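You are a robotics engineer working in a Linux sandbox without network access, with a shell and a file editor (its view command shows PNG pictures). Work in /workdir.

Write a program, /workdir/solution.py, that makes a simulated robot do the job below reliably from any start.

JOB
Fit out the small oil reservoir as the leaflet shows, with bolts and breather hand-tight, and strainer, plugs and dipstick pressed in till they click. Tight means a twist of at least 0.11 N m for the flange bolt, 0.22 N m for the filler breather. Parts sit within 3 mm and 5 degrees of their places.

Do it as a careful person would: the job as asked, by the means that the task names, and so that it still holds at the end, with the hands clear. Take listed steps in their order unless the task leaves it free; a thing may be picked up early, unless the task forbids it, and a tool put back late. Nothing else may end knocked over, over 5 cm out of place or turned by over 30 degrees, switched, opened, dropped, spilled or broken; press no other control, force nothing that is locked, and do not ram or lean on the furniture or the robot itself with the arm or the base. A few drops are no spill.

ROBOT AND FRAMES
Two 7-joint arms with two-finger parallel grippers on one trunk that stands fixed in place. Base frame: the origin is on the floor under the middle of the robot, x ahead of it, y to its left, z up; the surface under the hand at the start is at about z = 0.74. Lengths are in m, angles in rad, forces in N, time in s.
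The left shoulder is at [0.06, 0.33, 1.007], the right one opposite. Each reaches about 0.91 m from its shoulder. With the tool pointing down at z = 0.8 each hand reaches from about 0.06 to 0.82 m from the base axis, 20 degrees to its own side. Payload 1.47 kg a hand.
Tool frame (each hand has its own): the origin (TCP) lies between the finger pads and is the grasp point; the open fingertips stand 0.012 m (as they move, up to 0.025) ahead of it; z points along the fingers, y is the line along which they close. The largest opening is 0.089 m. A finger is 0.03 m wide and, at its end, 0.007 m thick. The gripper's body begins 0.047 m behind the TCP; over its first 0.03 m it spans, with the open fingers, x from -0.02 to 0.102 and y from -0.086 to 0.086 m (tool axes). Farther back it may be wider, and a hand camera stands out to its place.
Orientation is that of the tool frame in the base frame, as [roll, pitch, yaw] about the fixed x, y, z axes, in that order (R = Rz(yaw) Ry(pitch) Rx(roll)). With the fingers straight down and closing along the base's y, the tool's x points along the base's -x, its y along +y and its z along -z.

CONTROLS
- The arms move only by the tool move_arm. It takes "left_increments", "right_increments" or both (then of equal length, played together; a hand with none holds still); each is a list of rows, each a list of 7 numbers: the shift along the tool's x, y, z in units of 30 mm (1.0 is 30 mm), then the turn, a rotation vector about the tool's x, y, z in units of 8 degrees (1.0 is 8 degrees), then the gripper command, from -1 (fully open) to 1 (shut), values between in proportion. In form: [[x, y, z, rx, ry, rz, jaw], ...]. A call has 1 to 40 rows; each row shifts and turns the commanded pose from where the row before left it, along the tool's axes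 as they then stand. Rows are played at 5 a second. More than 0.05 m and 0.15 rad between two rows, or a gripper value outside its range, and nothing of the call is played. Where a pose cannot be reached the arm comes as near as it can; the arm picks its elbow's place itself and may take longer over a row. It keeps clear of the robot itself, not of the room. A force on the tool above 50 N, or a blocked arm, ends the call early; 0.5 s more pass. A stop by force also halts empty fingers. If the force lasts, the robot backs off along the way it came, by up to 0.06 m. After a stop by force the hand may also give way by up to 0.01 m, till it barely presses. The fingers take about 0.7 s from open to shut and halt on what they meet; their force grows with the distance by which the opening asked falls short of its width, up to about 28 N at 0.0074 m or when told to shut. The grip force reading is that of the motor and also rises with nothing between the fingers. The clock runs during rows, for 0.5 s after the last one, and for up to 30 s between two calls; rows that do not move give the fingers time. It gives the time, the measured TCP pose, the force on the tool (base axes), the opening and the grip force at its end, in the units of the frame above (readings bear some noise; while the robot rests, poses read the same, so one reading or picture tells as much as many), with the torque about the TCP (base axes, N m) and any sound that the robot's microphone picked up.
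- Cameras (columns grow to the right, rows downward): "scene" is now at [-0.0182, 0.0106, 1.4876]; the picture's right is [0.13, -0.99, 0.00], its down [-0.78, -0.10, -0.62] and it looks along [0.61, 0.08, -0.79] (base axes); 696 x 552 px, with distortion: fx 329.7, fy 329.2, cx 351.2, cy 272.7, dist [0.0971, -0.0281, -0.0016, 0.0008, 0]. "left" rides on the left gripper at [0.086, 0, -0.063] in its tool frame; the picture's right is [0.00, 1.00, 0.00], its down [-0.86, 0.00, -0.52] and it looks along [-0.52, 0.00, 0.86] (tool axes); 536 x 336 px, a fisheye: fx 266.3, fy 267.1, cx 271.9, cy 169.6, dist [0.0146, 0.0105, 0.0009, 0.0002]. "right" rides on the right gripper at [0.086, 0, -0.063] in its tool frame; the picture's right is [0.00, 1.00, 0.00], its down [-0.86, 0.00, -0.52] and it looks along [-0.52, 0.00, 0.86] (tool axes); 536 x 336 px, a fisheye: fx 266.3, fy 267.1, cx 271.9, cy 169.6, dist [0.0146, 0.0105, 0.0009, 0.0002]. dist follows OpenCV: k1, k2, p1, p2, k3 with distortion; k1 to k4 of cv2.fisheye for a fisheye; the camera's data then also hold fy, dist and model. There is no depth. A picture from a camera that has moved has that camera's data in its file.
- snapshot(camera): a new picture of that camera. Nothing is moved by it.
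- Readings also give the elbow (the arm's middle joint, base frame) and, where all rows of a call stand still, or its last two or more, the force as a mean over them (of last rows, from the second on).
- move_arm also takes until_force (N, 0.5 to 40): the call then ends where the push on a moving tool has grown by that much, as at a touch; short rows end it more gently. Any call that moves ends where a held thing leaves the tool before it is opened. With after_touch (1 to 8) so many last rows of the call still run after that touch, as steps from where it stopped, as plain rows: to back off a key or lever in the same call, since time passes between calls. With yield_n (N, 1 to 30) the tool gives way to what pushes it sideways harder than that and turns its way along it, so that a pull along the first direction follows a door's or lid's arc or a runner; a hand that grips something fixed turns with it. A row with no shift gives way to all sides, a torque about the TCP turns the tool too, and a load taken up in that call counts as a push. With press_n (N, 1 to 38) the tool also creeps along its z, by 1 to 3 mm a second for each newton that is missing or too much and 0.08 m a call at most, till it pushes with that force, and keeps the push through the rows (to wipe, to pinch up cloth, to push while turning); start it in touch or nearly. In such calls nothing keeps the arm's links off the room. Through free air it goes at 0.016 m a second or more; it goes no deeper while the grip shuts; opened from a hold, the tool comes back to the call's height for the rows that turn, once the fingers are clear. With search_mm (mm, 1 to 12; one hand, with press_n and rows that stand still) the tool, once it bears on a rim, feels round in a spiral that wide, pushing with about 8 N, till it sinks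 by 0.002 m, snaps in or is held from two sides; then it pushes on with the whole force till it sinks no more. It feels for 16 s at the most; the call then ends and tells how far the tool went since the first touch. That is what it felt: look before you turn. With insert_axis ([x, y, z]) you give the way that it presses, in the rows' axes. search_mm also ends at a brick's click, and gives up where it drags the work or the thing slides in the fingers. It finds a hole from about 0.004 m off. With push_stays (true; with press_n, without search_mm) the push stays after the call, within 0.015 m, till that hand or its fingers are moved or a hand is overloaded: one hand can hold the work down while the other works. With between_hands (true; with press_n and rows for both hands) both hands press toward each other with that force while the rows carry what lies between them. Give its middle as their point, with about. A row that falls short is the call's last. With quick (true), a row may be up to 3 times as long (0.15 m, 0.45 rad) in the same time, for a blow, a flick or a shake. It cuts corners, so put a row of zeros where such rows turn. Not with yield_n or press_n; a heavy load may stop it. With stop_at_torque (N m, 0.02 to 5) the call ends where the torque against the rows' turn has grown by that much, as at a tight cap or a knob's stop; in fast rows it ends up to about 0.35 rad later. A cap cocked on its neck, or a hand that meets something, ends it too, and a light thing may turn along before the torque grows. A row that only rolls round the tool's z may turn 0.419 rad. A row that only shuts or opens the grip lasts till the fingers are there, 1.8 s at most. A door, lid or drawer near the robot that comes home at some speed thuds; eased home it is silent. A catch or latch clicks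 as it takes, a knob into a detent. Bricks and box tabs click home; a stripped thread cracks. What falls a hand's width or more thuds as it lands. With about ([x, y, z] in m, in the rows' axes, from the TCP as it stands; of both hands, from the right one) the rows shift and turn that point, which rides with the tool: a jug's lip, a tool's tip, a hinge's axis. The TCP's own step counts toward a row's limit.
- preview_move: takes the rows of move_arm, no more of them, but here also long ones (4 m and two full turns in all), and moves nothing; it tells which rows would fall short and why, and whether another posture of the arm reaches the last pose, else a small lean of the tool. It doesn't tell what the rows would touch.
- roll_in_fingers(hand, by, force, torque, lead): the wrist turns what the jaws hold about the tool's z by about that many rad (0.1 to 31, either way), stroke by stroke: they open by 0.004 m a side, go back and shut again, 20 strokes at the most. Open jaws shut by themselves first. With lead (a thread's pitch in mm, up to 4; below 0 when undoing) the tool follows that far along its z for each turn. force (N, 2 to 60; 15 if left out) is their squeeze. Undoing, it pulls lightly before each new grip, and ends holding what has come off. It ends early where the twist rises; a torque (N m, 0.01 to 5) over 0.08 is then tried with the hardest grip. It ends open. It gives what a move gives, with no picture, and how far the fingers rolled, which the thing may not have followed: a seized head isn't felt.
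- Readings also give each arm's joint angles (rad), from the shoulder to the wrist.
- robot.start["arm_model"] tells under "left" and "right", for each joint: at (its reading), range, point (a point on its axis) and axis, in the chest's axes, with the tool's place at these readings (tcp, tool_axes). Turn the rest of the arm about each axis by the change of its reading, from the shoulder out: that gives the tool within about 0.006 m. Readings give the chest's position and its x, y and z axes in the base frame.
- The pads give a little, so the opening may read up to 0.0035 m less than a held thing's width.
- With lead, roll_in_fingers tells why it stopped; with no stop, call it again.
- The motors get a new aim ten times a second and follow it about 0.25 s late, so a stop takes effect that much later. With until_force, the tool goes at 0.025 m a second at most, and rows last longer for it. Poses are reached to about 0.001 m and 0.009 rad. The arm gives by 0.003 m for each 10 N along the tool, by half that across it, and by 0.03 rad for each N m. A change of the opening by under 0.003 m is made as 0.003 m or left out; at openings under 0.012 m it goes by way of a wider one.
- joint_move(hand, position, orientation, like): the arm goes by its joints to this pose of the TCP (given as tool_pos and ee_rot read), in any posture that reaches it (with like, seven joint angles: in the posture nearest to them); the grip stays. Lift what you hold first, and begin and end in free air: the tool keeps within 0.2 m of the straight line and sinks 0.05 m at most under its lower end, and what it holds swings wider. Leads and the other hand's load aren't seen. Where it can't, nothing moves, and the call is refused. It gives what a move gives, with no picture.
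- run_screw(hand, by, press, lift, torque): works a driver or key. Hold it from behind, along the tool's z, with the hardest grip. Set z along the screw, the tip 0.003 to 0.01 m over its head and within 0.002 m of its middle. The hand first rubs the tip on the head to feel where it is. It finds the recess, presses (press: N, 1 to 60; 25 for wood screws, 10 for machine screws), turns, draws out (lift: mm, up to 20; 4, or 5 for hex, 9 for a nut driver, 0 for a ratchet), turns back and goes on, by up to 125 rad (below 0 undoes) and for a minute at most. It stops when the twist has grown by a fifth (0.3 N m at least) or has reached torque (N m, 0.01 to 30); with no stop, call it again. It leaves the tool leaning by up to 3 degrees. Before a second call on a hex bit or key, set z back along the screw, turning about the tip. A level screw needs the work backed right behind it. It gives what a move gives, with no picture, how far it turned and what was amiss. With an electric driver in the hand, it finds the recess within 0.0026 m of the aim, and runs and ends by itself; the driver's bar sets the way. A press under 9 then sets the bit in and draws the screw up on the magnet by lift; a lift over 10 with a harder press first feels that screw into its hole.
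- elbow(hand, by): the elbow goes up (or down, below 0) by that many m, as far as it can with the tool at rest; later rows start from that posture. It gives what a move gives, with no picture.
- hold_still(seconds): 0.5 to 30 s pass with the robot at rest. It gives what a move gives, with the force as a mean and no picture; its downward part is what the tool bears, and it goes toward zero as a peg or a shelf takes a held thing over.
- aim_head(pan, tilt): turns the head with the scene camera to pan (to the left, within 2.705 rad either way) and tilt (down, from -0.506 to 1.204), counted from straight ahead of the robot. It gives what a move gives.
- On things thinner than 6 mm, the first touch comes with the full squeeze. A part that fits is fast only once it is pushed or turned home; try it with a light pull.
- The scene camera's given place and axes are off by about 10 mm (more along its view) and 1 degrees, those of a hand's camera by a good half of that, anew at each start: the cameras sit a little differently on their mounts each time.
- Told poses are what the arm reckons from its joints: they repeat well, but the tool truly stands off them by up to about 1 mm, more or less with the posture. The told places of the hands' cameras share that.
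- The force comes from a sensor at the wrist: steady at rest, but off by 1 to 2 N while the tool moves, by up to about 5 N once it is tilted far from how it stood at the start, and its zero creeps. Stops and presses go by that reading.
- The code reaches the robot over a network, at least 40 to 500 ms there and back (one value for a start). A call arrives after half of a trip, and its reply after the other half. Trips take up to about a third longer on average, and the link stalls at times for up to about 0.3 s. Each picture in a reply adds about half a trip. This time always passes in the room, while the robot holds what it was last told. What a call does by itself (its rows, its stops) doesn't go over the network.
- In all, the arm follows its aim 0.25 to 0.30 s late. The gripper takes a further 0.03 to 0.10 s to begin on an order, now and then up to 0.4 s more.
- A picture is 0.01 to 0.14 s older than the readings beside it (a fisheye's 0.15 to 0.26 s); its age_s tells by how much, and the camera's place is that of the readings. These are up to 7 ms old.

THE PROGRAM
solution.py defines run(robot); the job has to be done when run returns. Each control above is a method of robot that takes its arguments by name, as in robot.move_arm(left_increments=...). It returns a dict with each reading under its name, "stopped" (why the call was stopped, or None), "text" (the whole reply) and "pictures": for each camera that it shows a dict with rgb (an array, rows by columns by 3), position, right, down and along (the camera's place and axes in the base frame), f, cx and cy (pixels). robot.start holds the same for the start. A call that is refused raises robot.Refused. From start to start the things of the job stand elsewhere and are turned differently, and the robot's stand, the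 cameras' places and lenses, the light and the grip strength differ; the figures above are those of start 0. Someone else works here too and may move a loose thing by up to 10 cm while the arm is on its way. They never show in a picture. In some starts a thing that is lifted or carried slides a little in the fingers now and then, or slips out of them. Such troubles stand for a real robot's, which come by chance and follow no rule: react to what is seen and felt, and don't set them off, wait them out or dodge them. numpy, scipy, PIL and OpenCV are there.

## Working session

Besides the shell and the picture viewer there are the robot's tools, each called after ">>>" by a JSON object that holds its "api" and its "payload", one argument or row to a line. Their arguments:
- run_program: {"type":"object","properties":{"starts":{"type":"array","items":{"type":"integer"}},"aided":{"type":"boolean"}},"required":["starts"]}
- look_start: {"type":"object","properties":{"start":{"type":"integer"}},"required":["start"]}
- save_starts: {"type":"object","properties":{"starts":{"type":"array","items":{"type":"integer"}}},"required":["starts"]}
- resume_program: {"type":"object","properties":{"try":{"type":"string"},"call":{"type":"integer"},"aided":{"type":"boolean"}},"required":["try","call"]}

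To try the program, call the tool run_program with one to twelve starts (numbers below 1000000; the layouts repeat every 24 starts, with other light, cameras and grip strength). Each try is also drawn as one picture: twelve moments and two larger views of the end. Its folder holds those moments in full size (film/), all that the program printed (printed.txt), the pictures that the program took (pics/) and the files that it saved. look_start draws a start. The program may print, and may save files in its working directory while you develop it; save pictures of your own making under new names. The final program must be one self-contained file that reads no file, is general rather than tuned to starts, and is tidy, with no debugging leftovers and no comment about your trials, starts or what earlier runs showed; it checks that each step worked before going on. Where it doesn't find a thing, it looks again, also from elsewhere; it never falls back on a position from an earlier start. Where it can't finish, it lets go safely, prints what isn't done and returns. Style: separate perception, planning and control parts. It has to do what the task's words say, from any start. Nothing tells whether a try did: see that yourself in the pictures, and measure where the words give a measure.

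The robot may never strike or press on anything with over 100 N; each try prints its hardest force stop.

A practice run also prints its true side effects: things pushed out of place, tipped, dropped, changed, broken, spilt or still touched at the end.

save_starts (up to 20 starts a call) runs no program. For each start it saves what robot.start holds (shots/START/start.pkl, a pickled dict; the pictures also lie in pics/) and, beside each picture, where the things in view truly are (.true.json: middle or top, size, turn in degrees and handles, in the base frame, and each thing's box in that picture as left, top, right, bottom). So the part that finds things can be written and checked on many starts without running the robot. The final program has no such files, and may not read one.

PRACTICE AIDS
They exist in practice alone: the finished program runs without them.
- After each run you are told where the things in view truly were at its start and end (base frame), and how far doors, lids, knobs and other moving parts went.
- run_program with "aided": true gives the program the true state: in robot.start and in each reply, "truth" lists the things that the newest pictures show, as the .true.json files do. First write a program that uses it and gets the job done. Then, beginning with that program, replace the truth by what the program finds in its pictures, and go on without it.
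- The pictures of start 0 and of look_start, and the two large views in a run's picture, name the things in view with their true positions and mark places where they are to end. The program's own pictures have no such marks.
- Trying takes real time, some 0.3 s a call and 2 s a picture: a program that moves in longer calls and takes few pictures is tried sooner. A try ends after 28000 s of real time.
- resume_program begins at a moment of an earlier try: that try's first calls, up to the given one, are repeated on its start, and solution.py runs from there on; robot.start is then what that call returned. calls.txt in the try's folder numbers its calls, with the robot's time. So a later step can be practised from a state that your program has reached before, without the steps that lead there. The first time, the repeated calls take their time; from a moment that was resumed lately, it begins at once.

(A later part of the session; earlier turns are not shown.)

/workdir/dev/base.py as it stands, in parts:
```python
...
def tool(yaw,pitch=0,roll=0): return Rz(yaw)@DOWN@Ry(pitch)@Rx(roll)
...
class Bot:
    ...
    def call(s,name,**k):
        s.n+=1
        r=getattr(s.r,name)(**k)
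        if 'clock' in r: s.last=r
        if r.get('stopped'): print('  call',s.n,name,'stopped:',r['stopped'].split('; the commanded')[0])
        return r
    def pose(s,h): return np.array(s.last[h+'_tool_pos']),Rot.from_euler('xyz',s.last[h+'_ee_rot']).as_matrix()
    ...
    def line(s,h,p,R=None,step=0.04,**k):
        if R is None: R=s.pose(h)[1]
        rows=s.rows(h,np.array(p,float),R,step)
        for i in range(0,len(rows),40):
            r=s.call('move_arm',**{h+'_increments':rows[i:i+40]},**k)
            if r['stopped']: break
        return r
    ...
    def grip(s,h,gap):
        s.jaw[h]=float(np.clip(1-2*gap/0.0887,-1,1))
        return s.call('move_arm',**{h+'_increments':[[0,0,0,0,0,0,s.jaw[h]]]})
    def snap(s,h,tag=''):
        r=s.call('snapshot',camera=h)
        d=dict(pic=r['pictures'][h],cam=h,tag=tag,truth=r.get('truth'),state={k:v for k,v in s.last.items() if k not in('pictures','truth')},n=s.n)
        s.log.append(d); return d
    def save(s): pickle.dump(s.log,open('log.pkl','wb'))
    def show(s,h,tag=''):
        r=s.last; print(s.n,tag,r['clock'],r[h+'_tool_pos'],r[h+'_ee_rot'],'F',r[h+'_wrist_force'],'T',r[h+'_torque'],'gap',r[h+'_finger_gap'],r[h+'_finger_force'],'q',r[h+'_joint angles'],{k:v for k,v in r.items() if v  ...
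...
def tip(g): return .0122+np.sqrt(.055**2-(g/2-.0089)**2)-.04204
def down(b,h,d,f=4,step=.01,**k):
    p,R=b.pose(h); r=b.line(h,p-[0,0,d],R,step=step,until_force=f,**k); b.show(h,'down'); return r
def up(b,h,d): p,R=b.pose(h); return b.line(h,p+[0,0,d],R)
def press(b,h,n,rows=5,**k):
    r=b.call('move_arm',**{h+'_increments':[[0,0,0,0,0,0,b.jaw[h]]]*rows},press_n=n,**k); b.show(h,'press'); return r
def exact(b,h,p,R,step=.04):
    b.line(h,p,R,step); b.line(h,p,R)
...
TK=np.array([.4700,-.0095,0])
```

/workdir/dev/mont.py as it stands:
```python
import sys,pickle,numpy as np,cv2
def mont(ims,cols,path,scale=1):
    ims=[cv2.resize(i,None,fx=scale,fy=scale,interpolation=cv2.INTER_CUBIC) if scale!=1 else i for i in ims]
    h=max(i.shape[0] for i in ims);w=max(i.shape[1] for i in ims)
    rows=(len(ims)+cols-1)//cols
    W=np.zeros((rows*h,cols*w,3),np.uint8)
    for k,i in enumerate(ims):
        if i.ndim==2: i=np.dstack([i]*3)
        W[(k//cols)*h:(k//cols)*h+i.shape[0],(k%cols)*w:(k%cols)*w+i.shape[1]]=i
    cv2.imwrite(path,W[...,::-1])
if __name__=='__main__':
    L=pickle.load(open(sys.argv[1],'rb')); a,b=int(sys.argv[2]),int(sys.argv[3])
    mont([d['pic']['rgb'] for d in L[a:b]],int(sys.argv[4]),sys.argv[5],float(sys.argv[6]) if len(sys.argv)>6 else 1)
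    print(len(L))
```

```bash
cd /workdir; sed 's/ q \[[^]]*\]//' runs/009_start2/printed.txt | head -22 | tail -17 | cut -c1-200; python3 dev/mont.py runs/009_start2/log.pkl 0 18 5 tmp/a.png .75
```

```text
   like [-0.73 -0.1  -0.01  2.47  0.78  0.96  1.03] got [-0.672 -0.099 -0.072  2.464  0.77   0.958  1.03 ]
14 strainer gripped 22.9 [0.445, 0.4709, 0.7734] [-3.138, 0.613, 2.296] F [0.7, 0.1, -0.1] T [0.03, 0.04, -0.02] gap 0.0415 27.9 {}
16 lifted 25.8 [0.4454, 0.4709, 0.8532] [-3.138, 0.612, 2.295] F [0.3, 0.0, -1.6] T [0.01, 0.03, -0.01] gap 0.0415 28.4 {}
18 turned 29.6 [0.4345, 0.4887, 0.8732] [3.126, -0.956, 1.927] F [-0.1, -0.6, -0.8] T [-0.02, -0.05, -0.03] gap 0.0415 27.4 {}
  call 20 move_arm stopped: stopped in row 4 (left hand): the force on the tool changed by as much as was asked
20 down 32.2 [0.433, 0.4885, 0.7959] [-3.137, -0.96, 1.921] F [-0.1, 0.0, 0.7] T [-0.04, -0.03, 0.01] gap 0.0415 27.7 {}
[{'name': 'suction strainer', 'centre': [0.427, 0.5, 0.78], 'size': [0.042, 0.042, 0.08], 'yaw': -70.0, 'tilt': 0, 'foot_top_z': [0.74, 0.82]}]
   like [-0.43 -0.18  0.    2.34  0.    0.98  1.14] got [-0.426 -0.175 -0.005  2.335 -0.003  0.979  1.14 ]
31 hex 45.0 [0.427, 0.5005, 0.8323] [3.141, 0.005, 1.569] F [0.4, 0.2, -0.3] T [-0.05, 0.05, 0.01] gap 0.0248 27.9 {}
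  call 38 move_arm stopped: stopped in row 10 (left hand): the force on the tool changed by as much as was asked
38 down 55.5 [0.4701, -0.0098, 0.8856] [-3.14, -0.002, 1.569] F [0.2, 0.1, 0.2] T [-0.03, 0.04, 0.01] gap 0.0248 28.0 {}
call 38
39 press 58.2 [0.4703, -0.0112, 0.8822] [-3.142, 0.0, 1.569] F [-9.6, 6.6, 28.5] T [0.21, 0.43, 0.06] gap 0.0248 27.9 {'heard': 'snap'}
[{'name': 'suction strainer', 'centre': [0.47, -0.01, 0.832], 'size': [0.042, 0.042, 0.08], 'yaw': -72.0, 'tilt': 0, 'foot_top_z': [0.792, 0.872]}]
call 48
49 gasket 70.8 [0.4749, 0.2417, 0.7745] [3.138, -0.002, 1.555] F [0.0, -0.1, 0.1] T [0.04, 0.03, 0.01] gap 0.026 28.3 {}
50 lifted 72.7 [0.4754, 0.2418, 0.9448] [-3.141, -0.002, 1.555] F [0.0, 0.0, -0.3] T [0.0, 0.01, 0.01] gap 0.026 28.0 {}
17
```

View /workdir/tmp/a.png

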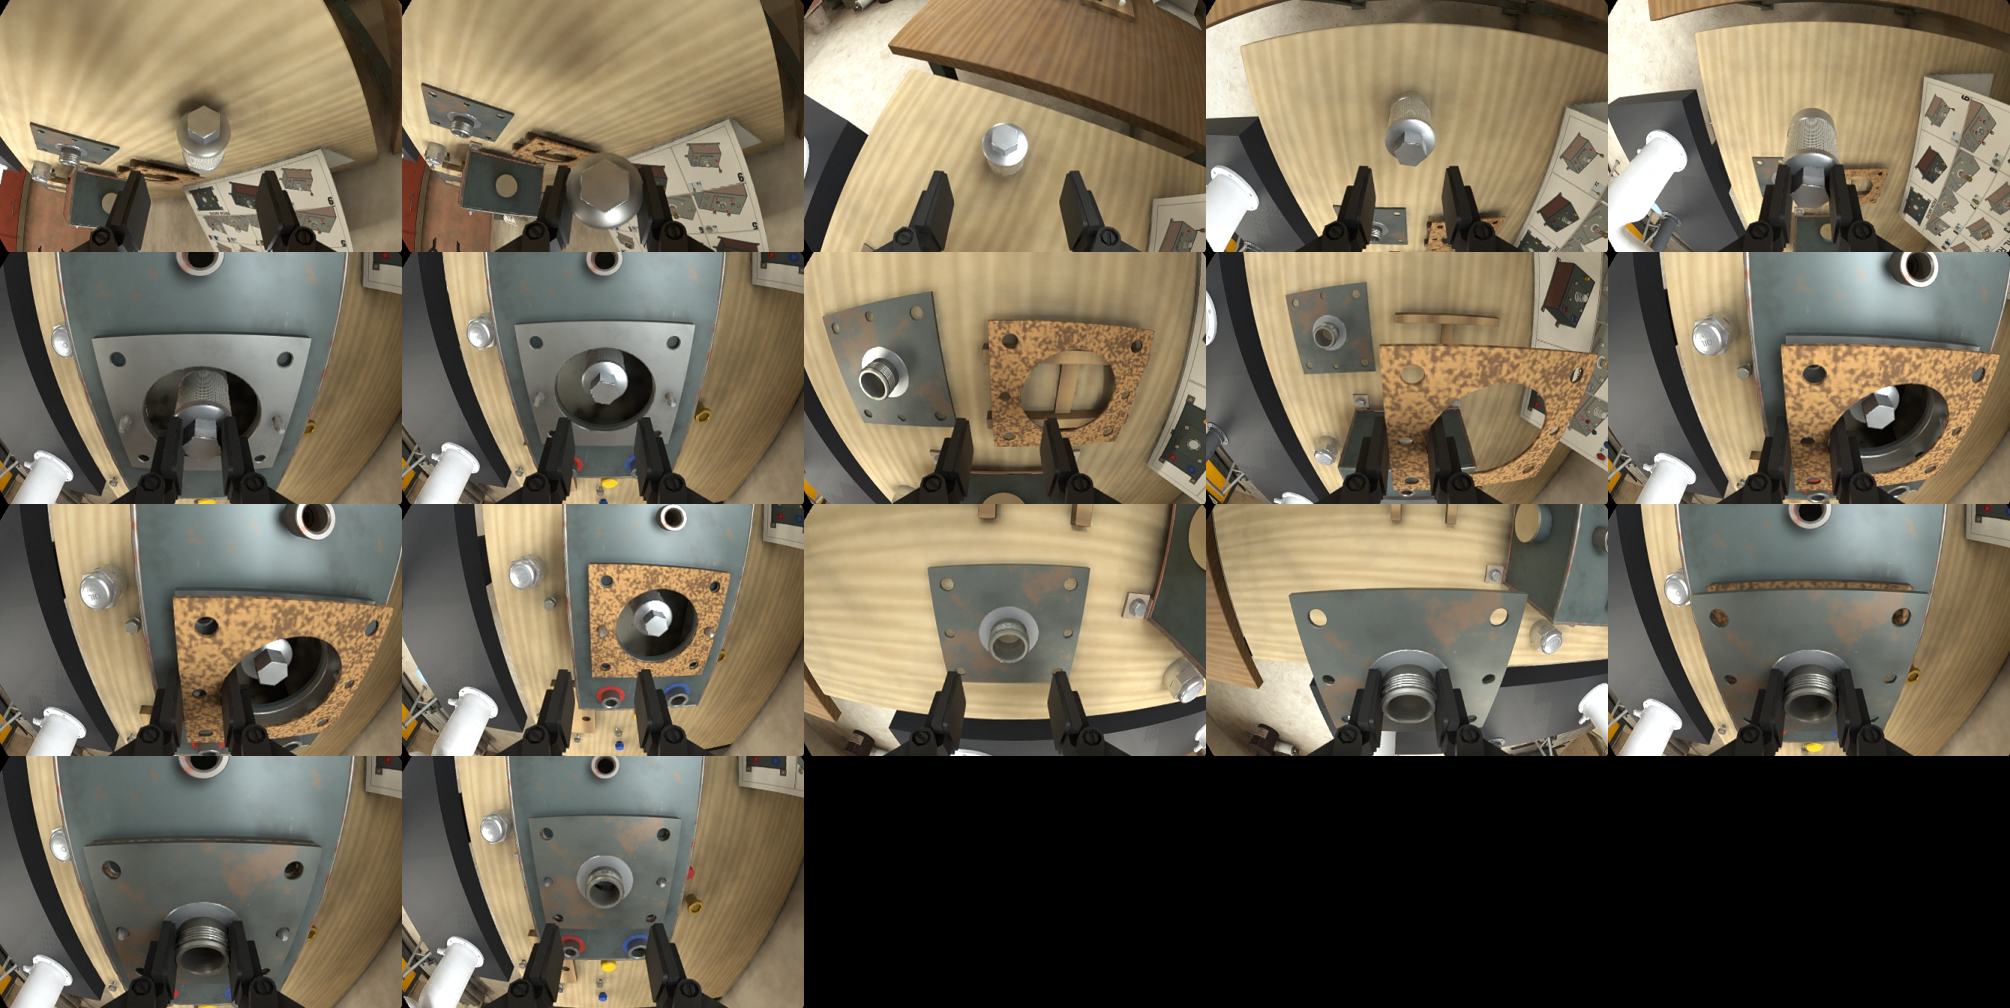

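```bash
cd /workdir; cat > dev/e4.py <<'EOF'
def run(robot):
    b=Bot(robot); h='right'; b.n=80
    def T(name,tag=''):
        t=b.snap(h,tag)['truth']; print('     ',tag,[(x['centre'],x['yaw'],x['tilt'],x['foot_top_z']) for x in t if name in x['name'] and np.hypot(*(np.array(x['centre'])-b.pose(h)[0])[:2])<.03 and 'stand' not in x['name'] and 'holder' not in x['name']])
    def pick(xy,z,w,yaw,name,lift=.96):
        R=tool(np.radians(yaw)); p=np.array([*xy,z+tip(w)]); b.jaw[h]=1-2*(w+.02)/.0887
        b.line(h,[*xy,1.0],R); b.line(h,p+[0,0,.05],R); T(name,'pre'); exact(b,h,p,R,.02); b.grip(h,0); b.show(h,'grip '+name); b.line(h,[*xy,lift],R); b.show(h,'lifted'); T(name,'held')
    def roll(**k):
        r=b.call('roll_in_fingers',hand=h,**k); b.show(h,'roll'); print('     ',r['text'].split('head pan')[1].split('\n',1)[1].replace('\n',' | ')); return r
    R=tool(np.radians(-90))
    for i,(xy,yaw,hole,off) in enumerate([((.457,-.404),-48-60,(1,1),0),((.341,-.445),-93+30,(-1,1),0.0012),((.257,-.332),-23-60,(1,-1),0.0025),((.33,-.034),-90,(-1,-1),0)]):
        pick(xy,.7545,.017,yaw,'bolt')
        p=TK+[hole[0]*.0508+off,hole[1]*.0468,.882+.0145+tip(.017)]
        b.line(h,p+[0,0,.04],R); exact(b,h,p+[0,0,.004],R); T('bolt','over'); print('call',b.n); down(b,h,.016,3,.004)
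        if i==2: press(b,h,8,3,search_mm=4)
        T('bolt','down'); print('call',b.n)
        if i==3:
            b.grip(h,.03); T('bolt','let go')
        for k in range(4):
            r=roll(by=31,lead=1.5,torque=.16,force=20)
            if 'twist' in r['text'] or r['stopped']: break
        b.grip(h,.035); up(b,h,.05); T('bolt','done'); b.save()
    print('call',b.n)
    pick((.639,-.129),.768,.031,-180,'screen',.98)
    p=TK+[0,0,.905+.028+tip(.031)]; b.line(h,p+[0,0,.02],R); exact(b,h,p+[0,0,.004],R); T('screen','over'); down(b,h,.04,3,.004); T('screen','down'); b.grip(h,.05); up(b,h,.05); T('screen','done'); print('call',b.n)
    pick((.3,.021),.763,.046,-172+90,'breather',1.0)
    p=TK+[0,0,.915+.023+tip(.046)]; b.line(h,p+[0,0,.02],R); exact(b,h,p+[0,0,.004],R); T('breather','over'); down(b,h,.04,4,.004); T('breather','down'); print('call',b.n)
    for k in range(4):
        r=roll(by=31,lead=1.5,torque=.3,force=25); T('breather')
        if 'twist' in r['text'] or r['stopped']: break
    b.grip(h,.07); up(b,h,.06); T('breather','done'); print('call',b.n); b.save()
    for xy,w,name,port in [((.464,-.487),.025,'blue',(.0438,-.1038)),((.614,-.064),.02,'red',(-.0438,-.1038))]:
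        pick(xy,.7535,w,-180,name,1.0); R=tool(np.radians(-90))
        p=TK+[*port,.8833+.0135+tip(w)]; b.line(h,[p[0],p[1],1.0],R); exact(b,h,p+[0,0,.004],R); T(name,'over'); down(b,h,.02,3,.004); T(name,'down'); print('call',b.n); press(b,h,30,10); b.grip(h,w+.02); up(b,h,.06); T(name,'done')
    b.save(); print('call',b.n)
    pick((.476,-.173),.850,.024,-90,'dipstick',1.04)
    p=TK+[0,.1038,.8865+.098+tip(.024)]; b.line(h,[p[0],p[1],1.04],R); exact(b,h,p+[0,0,.004],R); T('dipstick','over'); down(b,h,.11,3,.004); T('dipstick','down'); print('call',b.n); press(b,h,30,10); b.grip(h,.044); up(b,h,.06); T('dipstick','done')
    b.line(h,[.4,-.2,1.05]); b.save()
EOF
cat dev/base.py dev/e4.py > solution.py
```

```text
(no output)
```

>>> {"api": "resume_program", "payload": {
  "try": "runs/009_start2",
  "call": 80,
  "aided": true
}}

```text
start 2: the program ran to its end; ended at 603 s after 167 calls; force stops 2, the hardest at 57 N; side effects: none; picture: runs/010_start2/film.png
truly, at the start (base frame, m): cork gasket middle [0.528, 0.241, 0.755], turned -91.0 degrees; cover plate middle [0.36, 0.259, 0.753], turned -179.0 degrees; filler screen middle [0.639, -0.129, 0.758], turned -71.0 degrees; suction strainer middle [0.454, 0.46, 0.761], turned 131.0 degrees; flange bolt middle [0.457, -0.404, 0.752], turned -48.0 degrees; flange bolt middle [0.257, -0.332, 0.752], turned -23.0 degrees; flange bolt middle [0.341, -0.445, 0.752], turned -93.0 degrees; flange bolt middle [0.33, -0.034, 0.752], turned 80.0 degrees; filler breather middle [0.3, 0.021, 0.763], turned -172.0 degrees; blue port plug middle [0.464, -0.487, 0.752], turned -169.0 degrees; dipstick middle [0.476, -0.173, 0.808], turned -91.0 degrees; gasket rest middle [0.528, 0.241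, 0.747], turned -91.0 degrees; dipstick stand middle [0.476, -0.173, 0.79], turned -91.0 degrees; bolt holder middle [0.35, -0.305, 0.751], turned -90.0 degrees; leaflet middle [0.756, 0.315, 0.873], turned -82.0 degrees
truly, at the end (base frame, m): cork gasket middle [0.47, -0.01, 0.877], turned -90.0 degrees; cover plate middle [0.47, -0.009, 0.892], turned -90.0 degrees; suction strainer middle [0.47, -0.01, 0.832], turned -72.0 degrees; flange bolt middle [0.521, 0.037, 0.882], turned -29.0 degrees; flange bolt middle [0.521, -0.057, 0.882], turned -38.0 degrees; flange bolt middle [0.419, 0.037, 0.882], turned 55.0 degrees; flange bolt middle [0.33, -0.034, 0.752], turned 80.0 degrees; filler breather middle [0.47, -0.009, 0.916], turned 178.0 degrees; red port plug middle [0.426, -0.113, 0.89], turned 12.0 degrees; blue port plug middle [0.514, -0.114, 0.886], turned -79.0 degrees; dipstick middle [0.448, 0.069, 0.885], turned -159.0 degrees; dipstick stand middle [0.476, -0.173, 0.79], turned -91.0 degrees; bolt holder middle [0.35, -0.305, 0.751], turned -90.0 degrees; gasket rest middle [0.528, 0.241, 0.747], turned -91.0 degrees
0.064, 0.752], -77.0, 0, [0.74, 0.764])]
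216 grip red 558.1 [0.6139, -0.0647, 0.778] [-3.14, 0.001, 0.0] F [0.5, 0.9, 0.4] T [-0.15, 0.08, 0.0] gap 0.0195 28.1 q [0.688, 0.738, -0.302, 1.58, 0.271, 0.866, 0.284] {'stops so far': '2, the hardest at 57 N'}
217 lifted 560.8 [0.6137, -0.0627, 0.9997] [3.138, -0.004, -0.002] F [0.6, 0.5, 0.2] T [-0.08, 0.09, 0.0] gap 0.0195 28.0 q [0.709, 0.531, -0.372, 1.26, 0.183, 1.382, 0.351] {'stops so far': '2, the hardest at 57 N'}
      held [([0.614, -0.063, 0.974], -78.0, 1, [0.962, 0.986])]
      over [([0.426, -0.113, 0.9], 12.0, 0, [0.888, 0.912])]
  call 223 move_arm stopped: stopped in row 4 (right hand): the force on the tool changed by as much as was asked
223 down 570.1 [0.4258, -0.113, 0.921] [3.14, -0.002, 1.571] F [0.7, 0.2, 0.6] T [-0.08, 0.1, 0.0] gap 0.0195 28.3 q [0.745, -0.096, -0.208, 2.285, -0.023, 0.948, -1.019] {'stops so far': '2, the hardest at 57 N'}
      down [([0.426, -0.114, 0.895], 12.0, 2, [0.883, 0.908])]
call 224
225 press 573.1 [0.4262, -0.1128, 0.9154] [3.138, -0.003, 1.569] F [-10.3, -8.0, 29.9] T [-0.39, 0.46, 0.0] gap 0.0195 28.1 q [0.744, -0.086, -0.206, 2.292, -0.019, 0.927, -1.019] {'stops so far': '2, the hardest at 57 N'}
      done [([0.426, -0.113, 0.89], 12.0, 4, [0.877, 0.903])]
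call 228
      pre [([0.476, -0.173, 0.808], -91.0, 0, [0.752, 0.864])]
234 grip dipstick 583.2 [0.4767, -0.1725, 0.8756] [3.14, 0.003, 1.571] F [0.6, 0.5, 0.1] T [-0.07, 0.1, 0.0] gap 0.0239 27.9 q [0.635, 0.045, -0.274, 2.272, 0.01, 0.826, -1.216] {'stops so far': '2, the hardest at 57 N'}
235 lifted 585.0 [0.4752, -0.1733, 1.0397] [-3.14, 0.002, 1.572] F [1.1, 0.7, -0.4] T [-0.11, 0.16, -0.02] gap 0.0239 27.8 q [0.62, -0.122, -0.244, 1.96, -0.031, 1.302, -1.185] {'stops so far': '2, the hardest at 57 N'}
      held [([0.476, -0.174, 0.973], -91.0, 0, [0.917, 1.029])]
      over [([0.47, 0.065, 0.956], -92.0, 38, [0.904, 1.008])]
  call 241 move_arm stopped: stopped in row 10 (right hand): the force on the tool changed by as much as was asked
241 down 593.9 [0.4704, 0.0956, 0.9845] [-3.14, 0.0, 1.569] F [0.4, 0.0, 0.3] T [-0.01, 0.07, 0.0] gap 0.0239 28.3 q [0.871, 0.41, -0.087, 1.45, 0.037, 1.283, -0.789] {'stops so far': '2, the hardest at 57 N'}
      down []
call 242
243 press 596.9 [0.4671, 0.106, 0.9302] [3.135, -0.023, 1.585] F [1.0, 15.7, 5.4] T [-0.01, 0.08, 0.06] gap 0.0239 28.2 q [0.869, 0.44, -0.066, 1.569, 0.042, 1.114, -0.794] {'stops so far': '2, the hardest at 57 N'}
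      done []
```

```bash
cd /workdir; ls; ls dev runs; cat runs/010_start2/printed.txt | cut -c1-400 | head -150
```

```text
alltruth.txt
dev
pics
runs
shots
solution.py
start0
tmp
dev:
base.py
e1.py
e2.py
e3.py
e4.py
m1.py
m2.py
m3.py
m4.py
m5.py
m6.py
m7.py
met.py
mont.py

runs:
003_start2
004_start2
005_start2
006_start2
007_start2
008_start2
009_start2
010_start2
      pre [([0.457, -0.404, 0.752], -48.0, 0, [0.74, 0.763])]
86 grip bolt 116.4 [0.4573, -0.4048, 0.7799] [3.14, 0.002, 1.262] F [0.4, -0.1, 0.0] T [0.0, 0.05, 0.01] gap 0.017 27.7 q [-0.216, 0.147, 0.03, 2.491, -0.016, 0.501, -1.435] {}
87 lifted 118.2 [0.4552, -0.4041, 0.96] [3.138, -0.003, 1.253] F [-0.3, 0.1, 0.0] T [-0.03, -0.06, 0.0] gap 0.017 27.8 q [-0.209, -0.216, 0.023, 2.293, 0.009, 1.063, -1.445] {}
      held [([0.456, -0.403, 0.932], -49.0, 1, [0.92, 0.944])]
      over [([0.52, 0.037, 0.898], -30.0, 1, [0.886, 0.91])]
call 92
  call 93 move_arm stopped: stopped in row 5 (right hand): the force on the tool changed by as much as was asked
93 down 125.7 [0.5211, 0.0367, 0.9147] [-3.141, -0.002, 1.569] F [0.2, -0.1, 0.3] T [-0.02, 0.01, -0.01] gap 0.0167 28.1 q [0.288, 0.487, 0.475, 1.597, -0.239, 1.117, -0.747] {}
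      down [([0.521, 0.037, 0.887], -30.0, 0, [0.875, 0.898])]
call 94
  call 95 roll_in_fingers stopped: the twist at the wrist rose to the torque asked for
95 roll 193.0 [0.5212, 0.0372, 0.9107] [-3.14, 0.0, -0.498] F [0.3, -0.1, 0.4] T [0.01, 0.04, 0.0] gap 0.026 0.0 q [0.592, 0.449, 0.098, 1.609, -0.047, 1.084, 1.199] {'fingers rolled': 18.483, 'strokes': 8}
      fingers rolled: 18.483 | strokes: 8 | stopped: the twist at the wrist rose to the torque asked for
      done [([0.521, 0.037, 0.882], -29.0, 0, [0.87, 0.894])]
      pre [([0.341, -0.445, 0.752], -93.0, 0, [0.74, 0.763])]
104 grip bolt 206.2 [0.3408, -0.4452, 0.7805] [3.136, 0.005, 2.044] F [0.2, -0.4, 0.6] T [0.04, 0.03, 0.0] gap 0.0195 28.1 q [0.478, -0.222, -0.96, 2.833, -0.412, 0.464, -2.142] {}
105 lifted 208.0 [0.3414, -0.4456, 0.9596] [-3.141, 0.002, 2.044] F [0.3, 0.2, -0.3] T [-0.04, 0.04, 0.0] gap 0.0195 27.9 q [0.33, -0.71, -0.611, 2.564, -0.412, 1.22, -2.053] {}
      held [([0.341, -0.445, 0.931], -86.0, 0, [0.919, 0.943])]
      over [([0.42, 0.038, 0.897], -110.0, 0, [0.885, 0.909])]
call 110
  call 111 move_arm stopped: stopped in row 4 (right hand): the force on the tool changed by as much as was asked
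111 down 216.8 [0.4206, 0.0378, 0.9215] [-3.14, 0.002, 1.576] F [0.3, -0.2, 0.1] T [0.03, 0.05, 0.0] gap 0.0192 28.2 q [0.721, 0.195, 0.079, 1.934, -0.017, 1.016, -0.768] {}
      down [([0.421, 0.038, 0.893], -110.0, 0, [0.881, 0.905])]
call 112
113 roll 279.1 [0.419, 0.037, 0.9175] [3.135, -0.016, -1.92] F [0.1, -0.1, 0.2] T [0.01, 0.02, 0.01] gap 0.0288 0.2 q [0.733, 0.204, 0.068, 1.932, -0.017, 1.023, 2.728] {'fingers rolled': 19.199, 'strokes': 7}
      fingers rolled: 19.199 | strokes: 7
  call 114 roll_in_fingers stopped: the twist at the wrist rose to the torque asked for
114 roll 310.5 [0.4195, 0.038, 0.9169] [-3.138, 0.012, 0.949] F [0.4, 0.3, -0.2] T [-0.06, 0.05, -0.01] gap 0.026 0.1 q [0.466, 0.218, 0.354, 1.932, -0.086, 1.021, -0.091] {'fingers rolled': 3.194, 'strokes': 4}
      fingers rolled: 3.194 | strokes: 4 | stopped: the twist at the wrist rose to the torque asked for
      done [([0.419, 0.037, 0.882], 55.0, 0, [0.87, 0.894])]
      pre [([0.257, -0.332, 0.752], -23.0, 0, [0.74, 0.763])]
123 grip bolt 321.6 [0.2574, -0.3326, 0.7802] [3.136, 0.0, 1.688] F [0.5, 0.0, -0.2] T [-0.01, 0.06, 0.0] gap 0.017 27.4 q [0.426, -0.703, -0.756, 3.159, -0.775, 0.688, -1.241] {}
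124 lifted 323.4 [0.257, -0.3323, 0.9601] [-3.14, 0.002, 1.695] F [0.3, -0.1, -0.2] T [-0.01, 0.05, 0.0] gap 0.017 27.8 q [0.557, -1.161, -0.41, 2.801, -0.377, 1.477, -1.272] {}
      held [([0.257, -0.331, 0.932], -23.0, 2, [0.919, 0.944])]
      over [([0.524, -0.055, 0.898], -30.0, 1, [0.885, 0.91])]
call 129
  call 130 move_arm stopped: stopped in row 3 (right hand): the force on the tool changed by as much as was asked
130 down 330.4 [0.5232, -0.0558, 0.9224] [3.142, -0.002, 1.569] F [0.4, -0.2, 0.1] T [-0.01, 0.12, 0.0] gap 0.017 28.2 q [0.853, 0.283, -0.354, 1.834, 0.113, 1.044, -1.114] {}
  call 131 move_arm stopped: stopped in row 3 (right hand): it sank and bears again, or is held from two sides
131 press 333.3 [0.5211, -0.0573, 0.9152] [-3.14, 0.001, 1.567] F [-0.7, 0.0, 0.2] T [-0.06, 0.0, -0.01] gap 0.0167 28.0 q [0.85, 0.283, -0.347, 1.855, 0.112, 1.025, -1.11] {'the right tool went since the first touch': [-0.0025, -0.0015, -0.0074]}
      down [([0.521, -0.057, 0.887], -30.0, 0, [0.875, 0.898])]
call 132
  call 133 roll_in_fingers stopped: the twist at the wrist rose to the torque asked for
133 roll 403.3 [0.5209, -0.0564, 0.9101] [-3.141, -0.002, -0.644] F [0.1, -0.1, 0.2] T [0.01, 0.02, 0.0] gap 0.026 0.1 q [0.935, 0.298, -0.44, 1.864, 0.145, 1.012, 1.079] {'fingers rolled': 18.727, 'strokes': 8}
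      fingers rolled: 18.727 | strokes: 8 | stopped: the twist at the wrist rose to the torque asked for
      done [([0.521, -0.057, 0.882], -38.0, 0, [0.87, 0.894])]
      pre [([0.33, -0.034, 0.752], 80.0, 0, [0.74, 0.763])]
  call 140 move_arm stopped: stopped in row 3 (right hand): the force on the tool passed its limit at 57 N (the readings are from after the stop)
  call 141 move_arm stopped: stopped in row 2 (right hand): the force on the tool passed its limit at 56 N (the readings are from after the stop)
142 grip bolt 416.1 [0.3349, -0.031, 0.834] [3.07, -0.044, 1.544] F [0.4, -0.2, 0.0] T [0.02, 0.07, 0.01] gap 0.0 22.6 q [1.115, -0.031, -0.281, 2.527, -0.065, 0.565, -0.656] {'stops so far': '2, the hardest at 57 N'}
143 lifted 417.6 [0.3301, -0.0331, 0.9597] [3.14, 0.0, 1.574] F [0.2, 0.2, 0.2] T [-0.03, 0.03, -0.01] gap 0.0 22.8 q [1.096, -0.225, -0.248, 2.293, -0.063, 1.066, -0.689] {'stops so far': '2, the hardest at 57 N'}
      held [([0.33, -0.034, 0.752], 80.0, 0, [0.74, 0.763])]
      over []
call 148
149 down 423.2 [0.4196, -0.0557, 0.9099] [-3.141, 0.002, 1.574] F [0.2, 0.3, 0.2] T [-0.04, 0.02, 0.0] gap 0.0 22.5 q [0.995, 0.012, -0.344, 2.201, 0.003, 0.932, -0.925] {'stops so far': '2, the hardest at 57 N'}
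      down []
call 150
      let go []
  call 153 roll_in_fingers stopped: the jaws are shut, and hold nothing
153 roll 427.8 [0.4196, -0.0557, 0.9101] [-3.141, 0.002, 1.574] F [0.0, 0.3, 0.2] T [-0.04, 0.0, 0.0] gap 0.0 22.9 q [0.995, 0.01, -0.344, 2.201, 0.003, 0.932, -0.925] {'stops so far': '2, the hardest at 57 N', 'fingers rolled': 0.0, 'strokes': 0}
      stops so far: 2, the hardest at 57 N | fingers rolled: 0.0 | strokes: 0 | stopped: the jaws are shut, and hold nothing
      done []
call 156
      pre [([0.639, -0.129, 0.758], -71.0, 0, [0.74, 0.776])]
162 grip screen 439.7 [0.6391, -0.1285, 0.7928] [3.135, 0.0, 0.002] F [-0.5, 0.1, 0.2] T [0.0, -0.07, 0.0] gap 0.0304 27.7 q [0.712, 0.747, -0.476, 1.573, 0.394, 0.922, 0.101] {'stops so far': '2, the hardest at 57 N'}
163 lifted 441.4 [0.6382, -0.1297, 0.9794] [-3.14, 0.0, 0.002] F [0.7, 0.0, -0.9] T [-0.01, 0.11, 0.0] gap 0.0304 27.6 q [0.728, 0.552, -0.56, 1.335, 0.291, 1.335, 0.168] {'stops so far': '2, the hardest at 57 N'}
      held [([0.639, -0.13, 0.946], -72.0, 1, [0.928, 0.964])]
      over [([0.47, -0.01, 0.927], 18.0, 1, [0.908, 0.945])]
  call 169 move_arm stopped: stopped in row 11 (right hand): the force on the tool changed by as much as was asked
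169 down 450.1 [0.4704, -0.0091, 0.9301] [3.14, 0.0, 1.572] F [0.1, 0.1, 1.1] T [-0.02, 0.01, -0.01] gap 0.0304 28.1 q [0.885, 0.208, -0.237, 1.899, 0.054, 1.04, -0.948] {'stops so far': '2, the hardest at 57 N'}
      down [([0.47, -0.009, 0.896], 18.0, 0, [0.877, 0.914])]
      done [([0.47, -0.009, 0.895], 17.0, 0, [0.877, 0.913])]
call 173
      pre [([0.3, 0.021, 0.763], -172.0, 0, [0.74, 0.786])]
179 grip breather 460.9 [0.3007, 0.0216, 0.7867] [-3.141, -0.002, 1.71] F [0.0, 0.4, 0.3] T [-0.09, 0.0, 0.0] gap 0.0533 27.6 q [0.981, 0.185, -0.01, 2.409, 0.005, 0.548, -0.745] {'stops so far': '2, the hardest at 57 N'}
180 lifted 462.9 [0.2986, 0.0207, 1.0009] [-3.14, -0.002, 1.71] F [0.0, 0.2, -1.3] T [-0.03, 0.0, 0.0] gap 0.0533 28.4 q [1.047, -0.173, -0.07, 2.128, -0.012, 1.185, -0.728] {'stops so far': '2, the hardest at 57 N'}
      held [([0.299, 0.02, 0.977], -172.0, 0, [0.954, 1.0])]
      over [([0.47, -0.01, 0.942], 180.0, 0, [0.919, 0.965])]
  call 186 move_arm stopped: stopped in row 8 (right hand): the force on the tool changed by as much as was asked
186 down 470.4 [0.47, -0.0087, 0.9438] [-3.138, 0.0, 1.564] F [0.3, 0.5, 0.6] T [-0.05, 0.02, 0.02] gap 0.0533 28.0 q [0.846, 0.194, -0.197, 1.873, 0.045, 1.08, -0.932] {'stops so far': '2, the hardest at 57 N'}
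      down [([0.47, -0.009, 0.92], 180.0, 0, [0.897, 0.943])]
call 187
  call 188 roll_in_fingers stopped: the twist at the wrist rose to the torque asked for
188 roll 520.1 [0.4703, -0.0099, 0.9409] [-3.138, 0.009, -0.886] F [0.3, 0.4, 0.0] T [-0.07, 0.05, -0.01] gap 0.0663 0.1 q [0.668, 0.188, -0.01, 1.887, 0.012, 1.063, 1.539] {'stops so far': '2, the hardest at 57 N', 'fingers rolled': 12.305, 'strokes': 6}
      stops so far: 2, the hardest at 57 N | fingers rolled: 12.305 | strokes: 6 | stopped: the twist at the wrist rose to the torque asked for
       [([0.47, -0.009, 0.916], 178.0, 0, [0.893, 0.939])]
      done [([0.47, -0.009, 0.916], 178.0, 0, [0.893, 0.939])]
call 192
      pre [([0.464, -0.487, 0.752], -169.0, 0, [0.74, 0.764])]
198 grip blue 531.5 [0.4651, -0.4863, 0.7783] [-3.141, 0.005, 0.0] F [0.1, 0.6, 0.5] T [-0.1, 0.01, 0.0] gap 0.0245 28.1 q [0.244, 0.281, -0.595, 2.368, 0.291, 0.562, -0.579] {'stops so far': '2, the hardest at 57 N'}
199 lifted 533.5 [0.4626, -0.4877, 0.9998] [3.138, -0.006, -0.002] F [0.8, 0.5, 0.2] T [-0.08, 0.13, -0.01] gap 0.0245 27.9 q [0.298, -0.185, -0.628, 2.107, -0.119, 1.183, -0.274] {'stops so far': '2, the hardest at 57 N'}
      held [([0.463, -0.488, 0.974], -169.0, 1, [0.961, 0.986])]
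      over [([0.513, -0.114, 0.9], -79.0, 0, [0.887, 0.912])]
  call 205 move_arm stopped: stopped in row 4 (right hand): the force on the tool changed by as much as was asked
205 down 540.9 [0.5141, -0.1139, 0.9207] [-3.141, 0.0, 1.576] F [1.6, 0.5, -0.8] T [-0.08, 0.1, 0.0] gap 0.0245 28.0 q [0.667, 0.161, -0.232, 1.988, 0.044, 0.998, -1.162] {'stops so far': '2, the hardest at 57 N'}
      down [([0.514, -0.114, 0.894], -79.0, 0, [0.882, 0.907])]
call 206
207 press 544.0 [0.514, -0.1136, 0.9116] [3.138, -0.005, 1.574] F [-11.7, -6.2, 29.9] T [-0.28, 0.44, 0.0] gap 0.0245 27.8 q [0.661, 0.169, -0.229, 2.005, 0.051, 0.965, -1.168] {'heard': 'snap', 'stops so far': '2, the hardest at 57 N'}
      done [([0.514, -0.114, 0.886], -79.0, 0, [0.874, 0.898])]
      pre [([0.614, -0.064, 0.752], -77.0, 0, [0.74, 0.764])]
216 grip red 558.1 [0.6139, -0.0647, 0.778] [-3.14, 0.001, 0.0] F [0.5, 0.9, 0.4] T [-0.15, 0.08, 0.0] gap 0.0195 28.1 q [0.688, 0.738, -0.302, 1.58, 0.271, 0.866, 0.284] {'stops so far': '2, the hardest at 57 N'}
217 lifted 560.8 [0.6137, -0.0627, 0.9997] [3.138, -0.004, -0.002] F [0.6, 0.5, 0.2] T [-0.08, 0.09, 0.0] gap 0.0195 28.0 q [0.709, 0.531, -0.372, 1.26, 0.183, 1.382, 0.351] {'stops so far': '2, the hardest at 57 N'}
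      held [([0.614, -0.063, 0.974], -78.0, 1, [0.962, 0.986])]
      over [([0.426, -0.113, 0.9], 12.0, 0, [0.888, 0.912])]
  call 223 move_arm stopped: stopped in row 4 (right hand): the force on the tool changed by as much as was asked
223 down 570.1 [0.4258, -0.113, 0.921] [3.14, -0.002, 1.571] F [0.7, 0.2, 0.6] T [-0.08, 0.1, 0.0] gap 0.0195 28.3 q [0.745, -0.096, -0.208, 2.285, -0.023, 0.948, -1.019] {'stops so far': '2, the hardest at 57 N'}
      down [([0.426, -0.114, 0.895], 12.0, 2, [0.883, 0.908])]
call 224
225 press 573.1 [0.4262, -0.1128, 0.9154] [3.138, -0.003, 1.569] F [-10.3, -8.0, 29.9] T [-0.39, 0.46, 0.0] gap 0.0195 28.1 q [0.744, -0.086, -0.206, 2.292, -0.019, 0.927, -1.019] {'stops so far': '2, the hardest at 57 N'}
      done [([0.426, -0.113, 0.89], 12.0, 4, [0.877, 0.903])]
call 228
      pre [([0.476, -0.173, 0.808], -91.0, 0, [0.752, 0.864])]
234 grip dipstick 583.2 [0.4767, -0.1725, 0.8756] [3.14, 0.003, 1.571] F [0.6, 0.5, 0.1] T [-0.07, 0.1, 0.0] gap 0.0239 27.9 q [0.635, 0.045, -0.274, 2.272, 0.01, 0.826, -1.216] {'stops so far': '2, the hardest at 57 N'}
235 lifted 585.0 [0.4752, -0.1733, 1.0397] [-3.14, 0.002, 1.572] F [1.1, 0.7, -0.4] T [-0.11, 0.16, -0.02] gap 0.0239 27.8 q [0.62, -0.122, -0.244, 1.96, -0.031, 1.302, -1.185] {'stops so far': '2, the hardest at 57 N'}
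      held [([0.476, -0.174, 0.973], -91.0, 0, [0.917, 1.029])]
      over [([0.47, 0.065, 0.956], -92.0, 38, [0.904, 1.008])]
  call 241 move_arm stopped: stopped in row 10 (right hand): the force on the tool changed by as much as was asked
241 down 593.9 [0.4704, 0.0956, 0.9845] [-3.14, 0.0, 1.569] F [0.4, 0.0, 0.3] T [-0.01, 0.07, 0.0] gap 0.0239 28.3 q [0.871, 0.41, -0.087, 1.45, 0.037, 1.283, -0.789] {'stops so far': '2, the hardest at 57 N'}
      down []
call 242
243 press 596.9 [0.4671, 0.106, 0.9302] [3.135, -0.023, 1.585] F [1.0, 15.7, 5.4] T [-0.01, 0.08, 0.06] gap 0.0239 28.2 q [0.869, 0.44, -0.066, 1.569, 0.042, 1.114, -0.794] {'stops so far': '2, the hardest at 57 N'}
      done []
```

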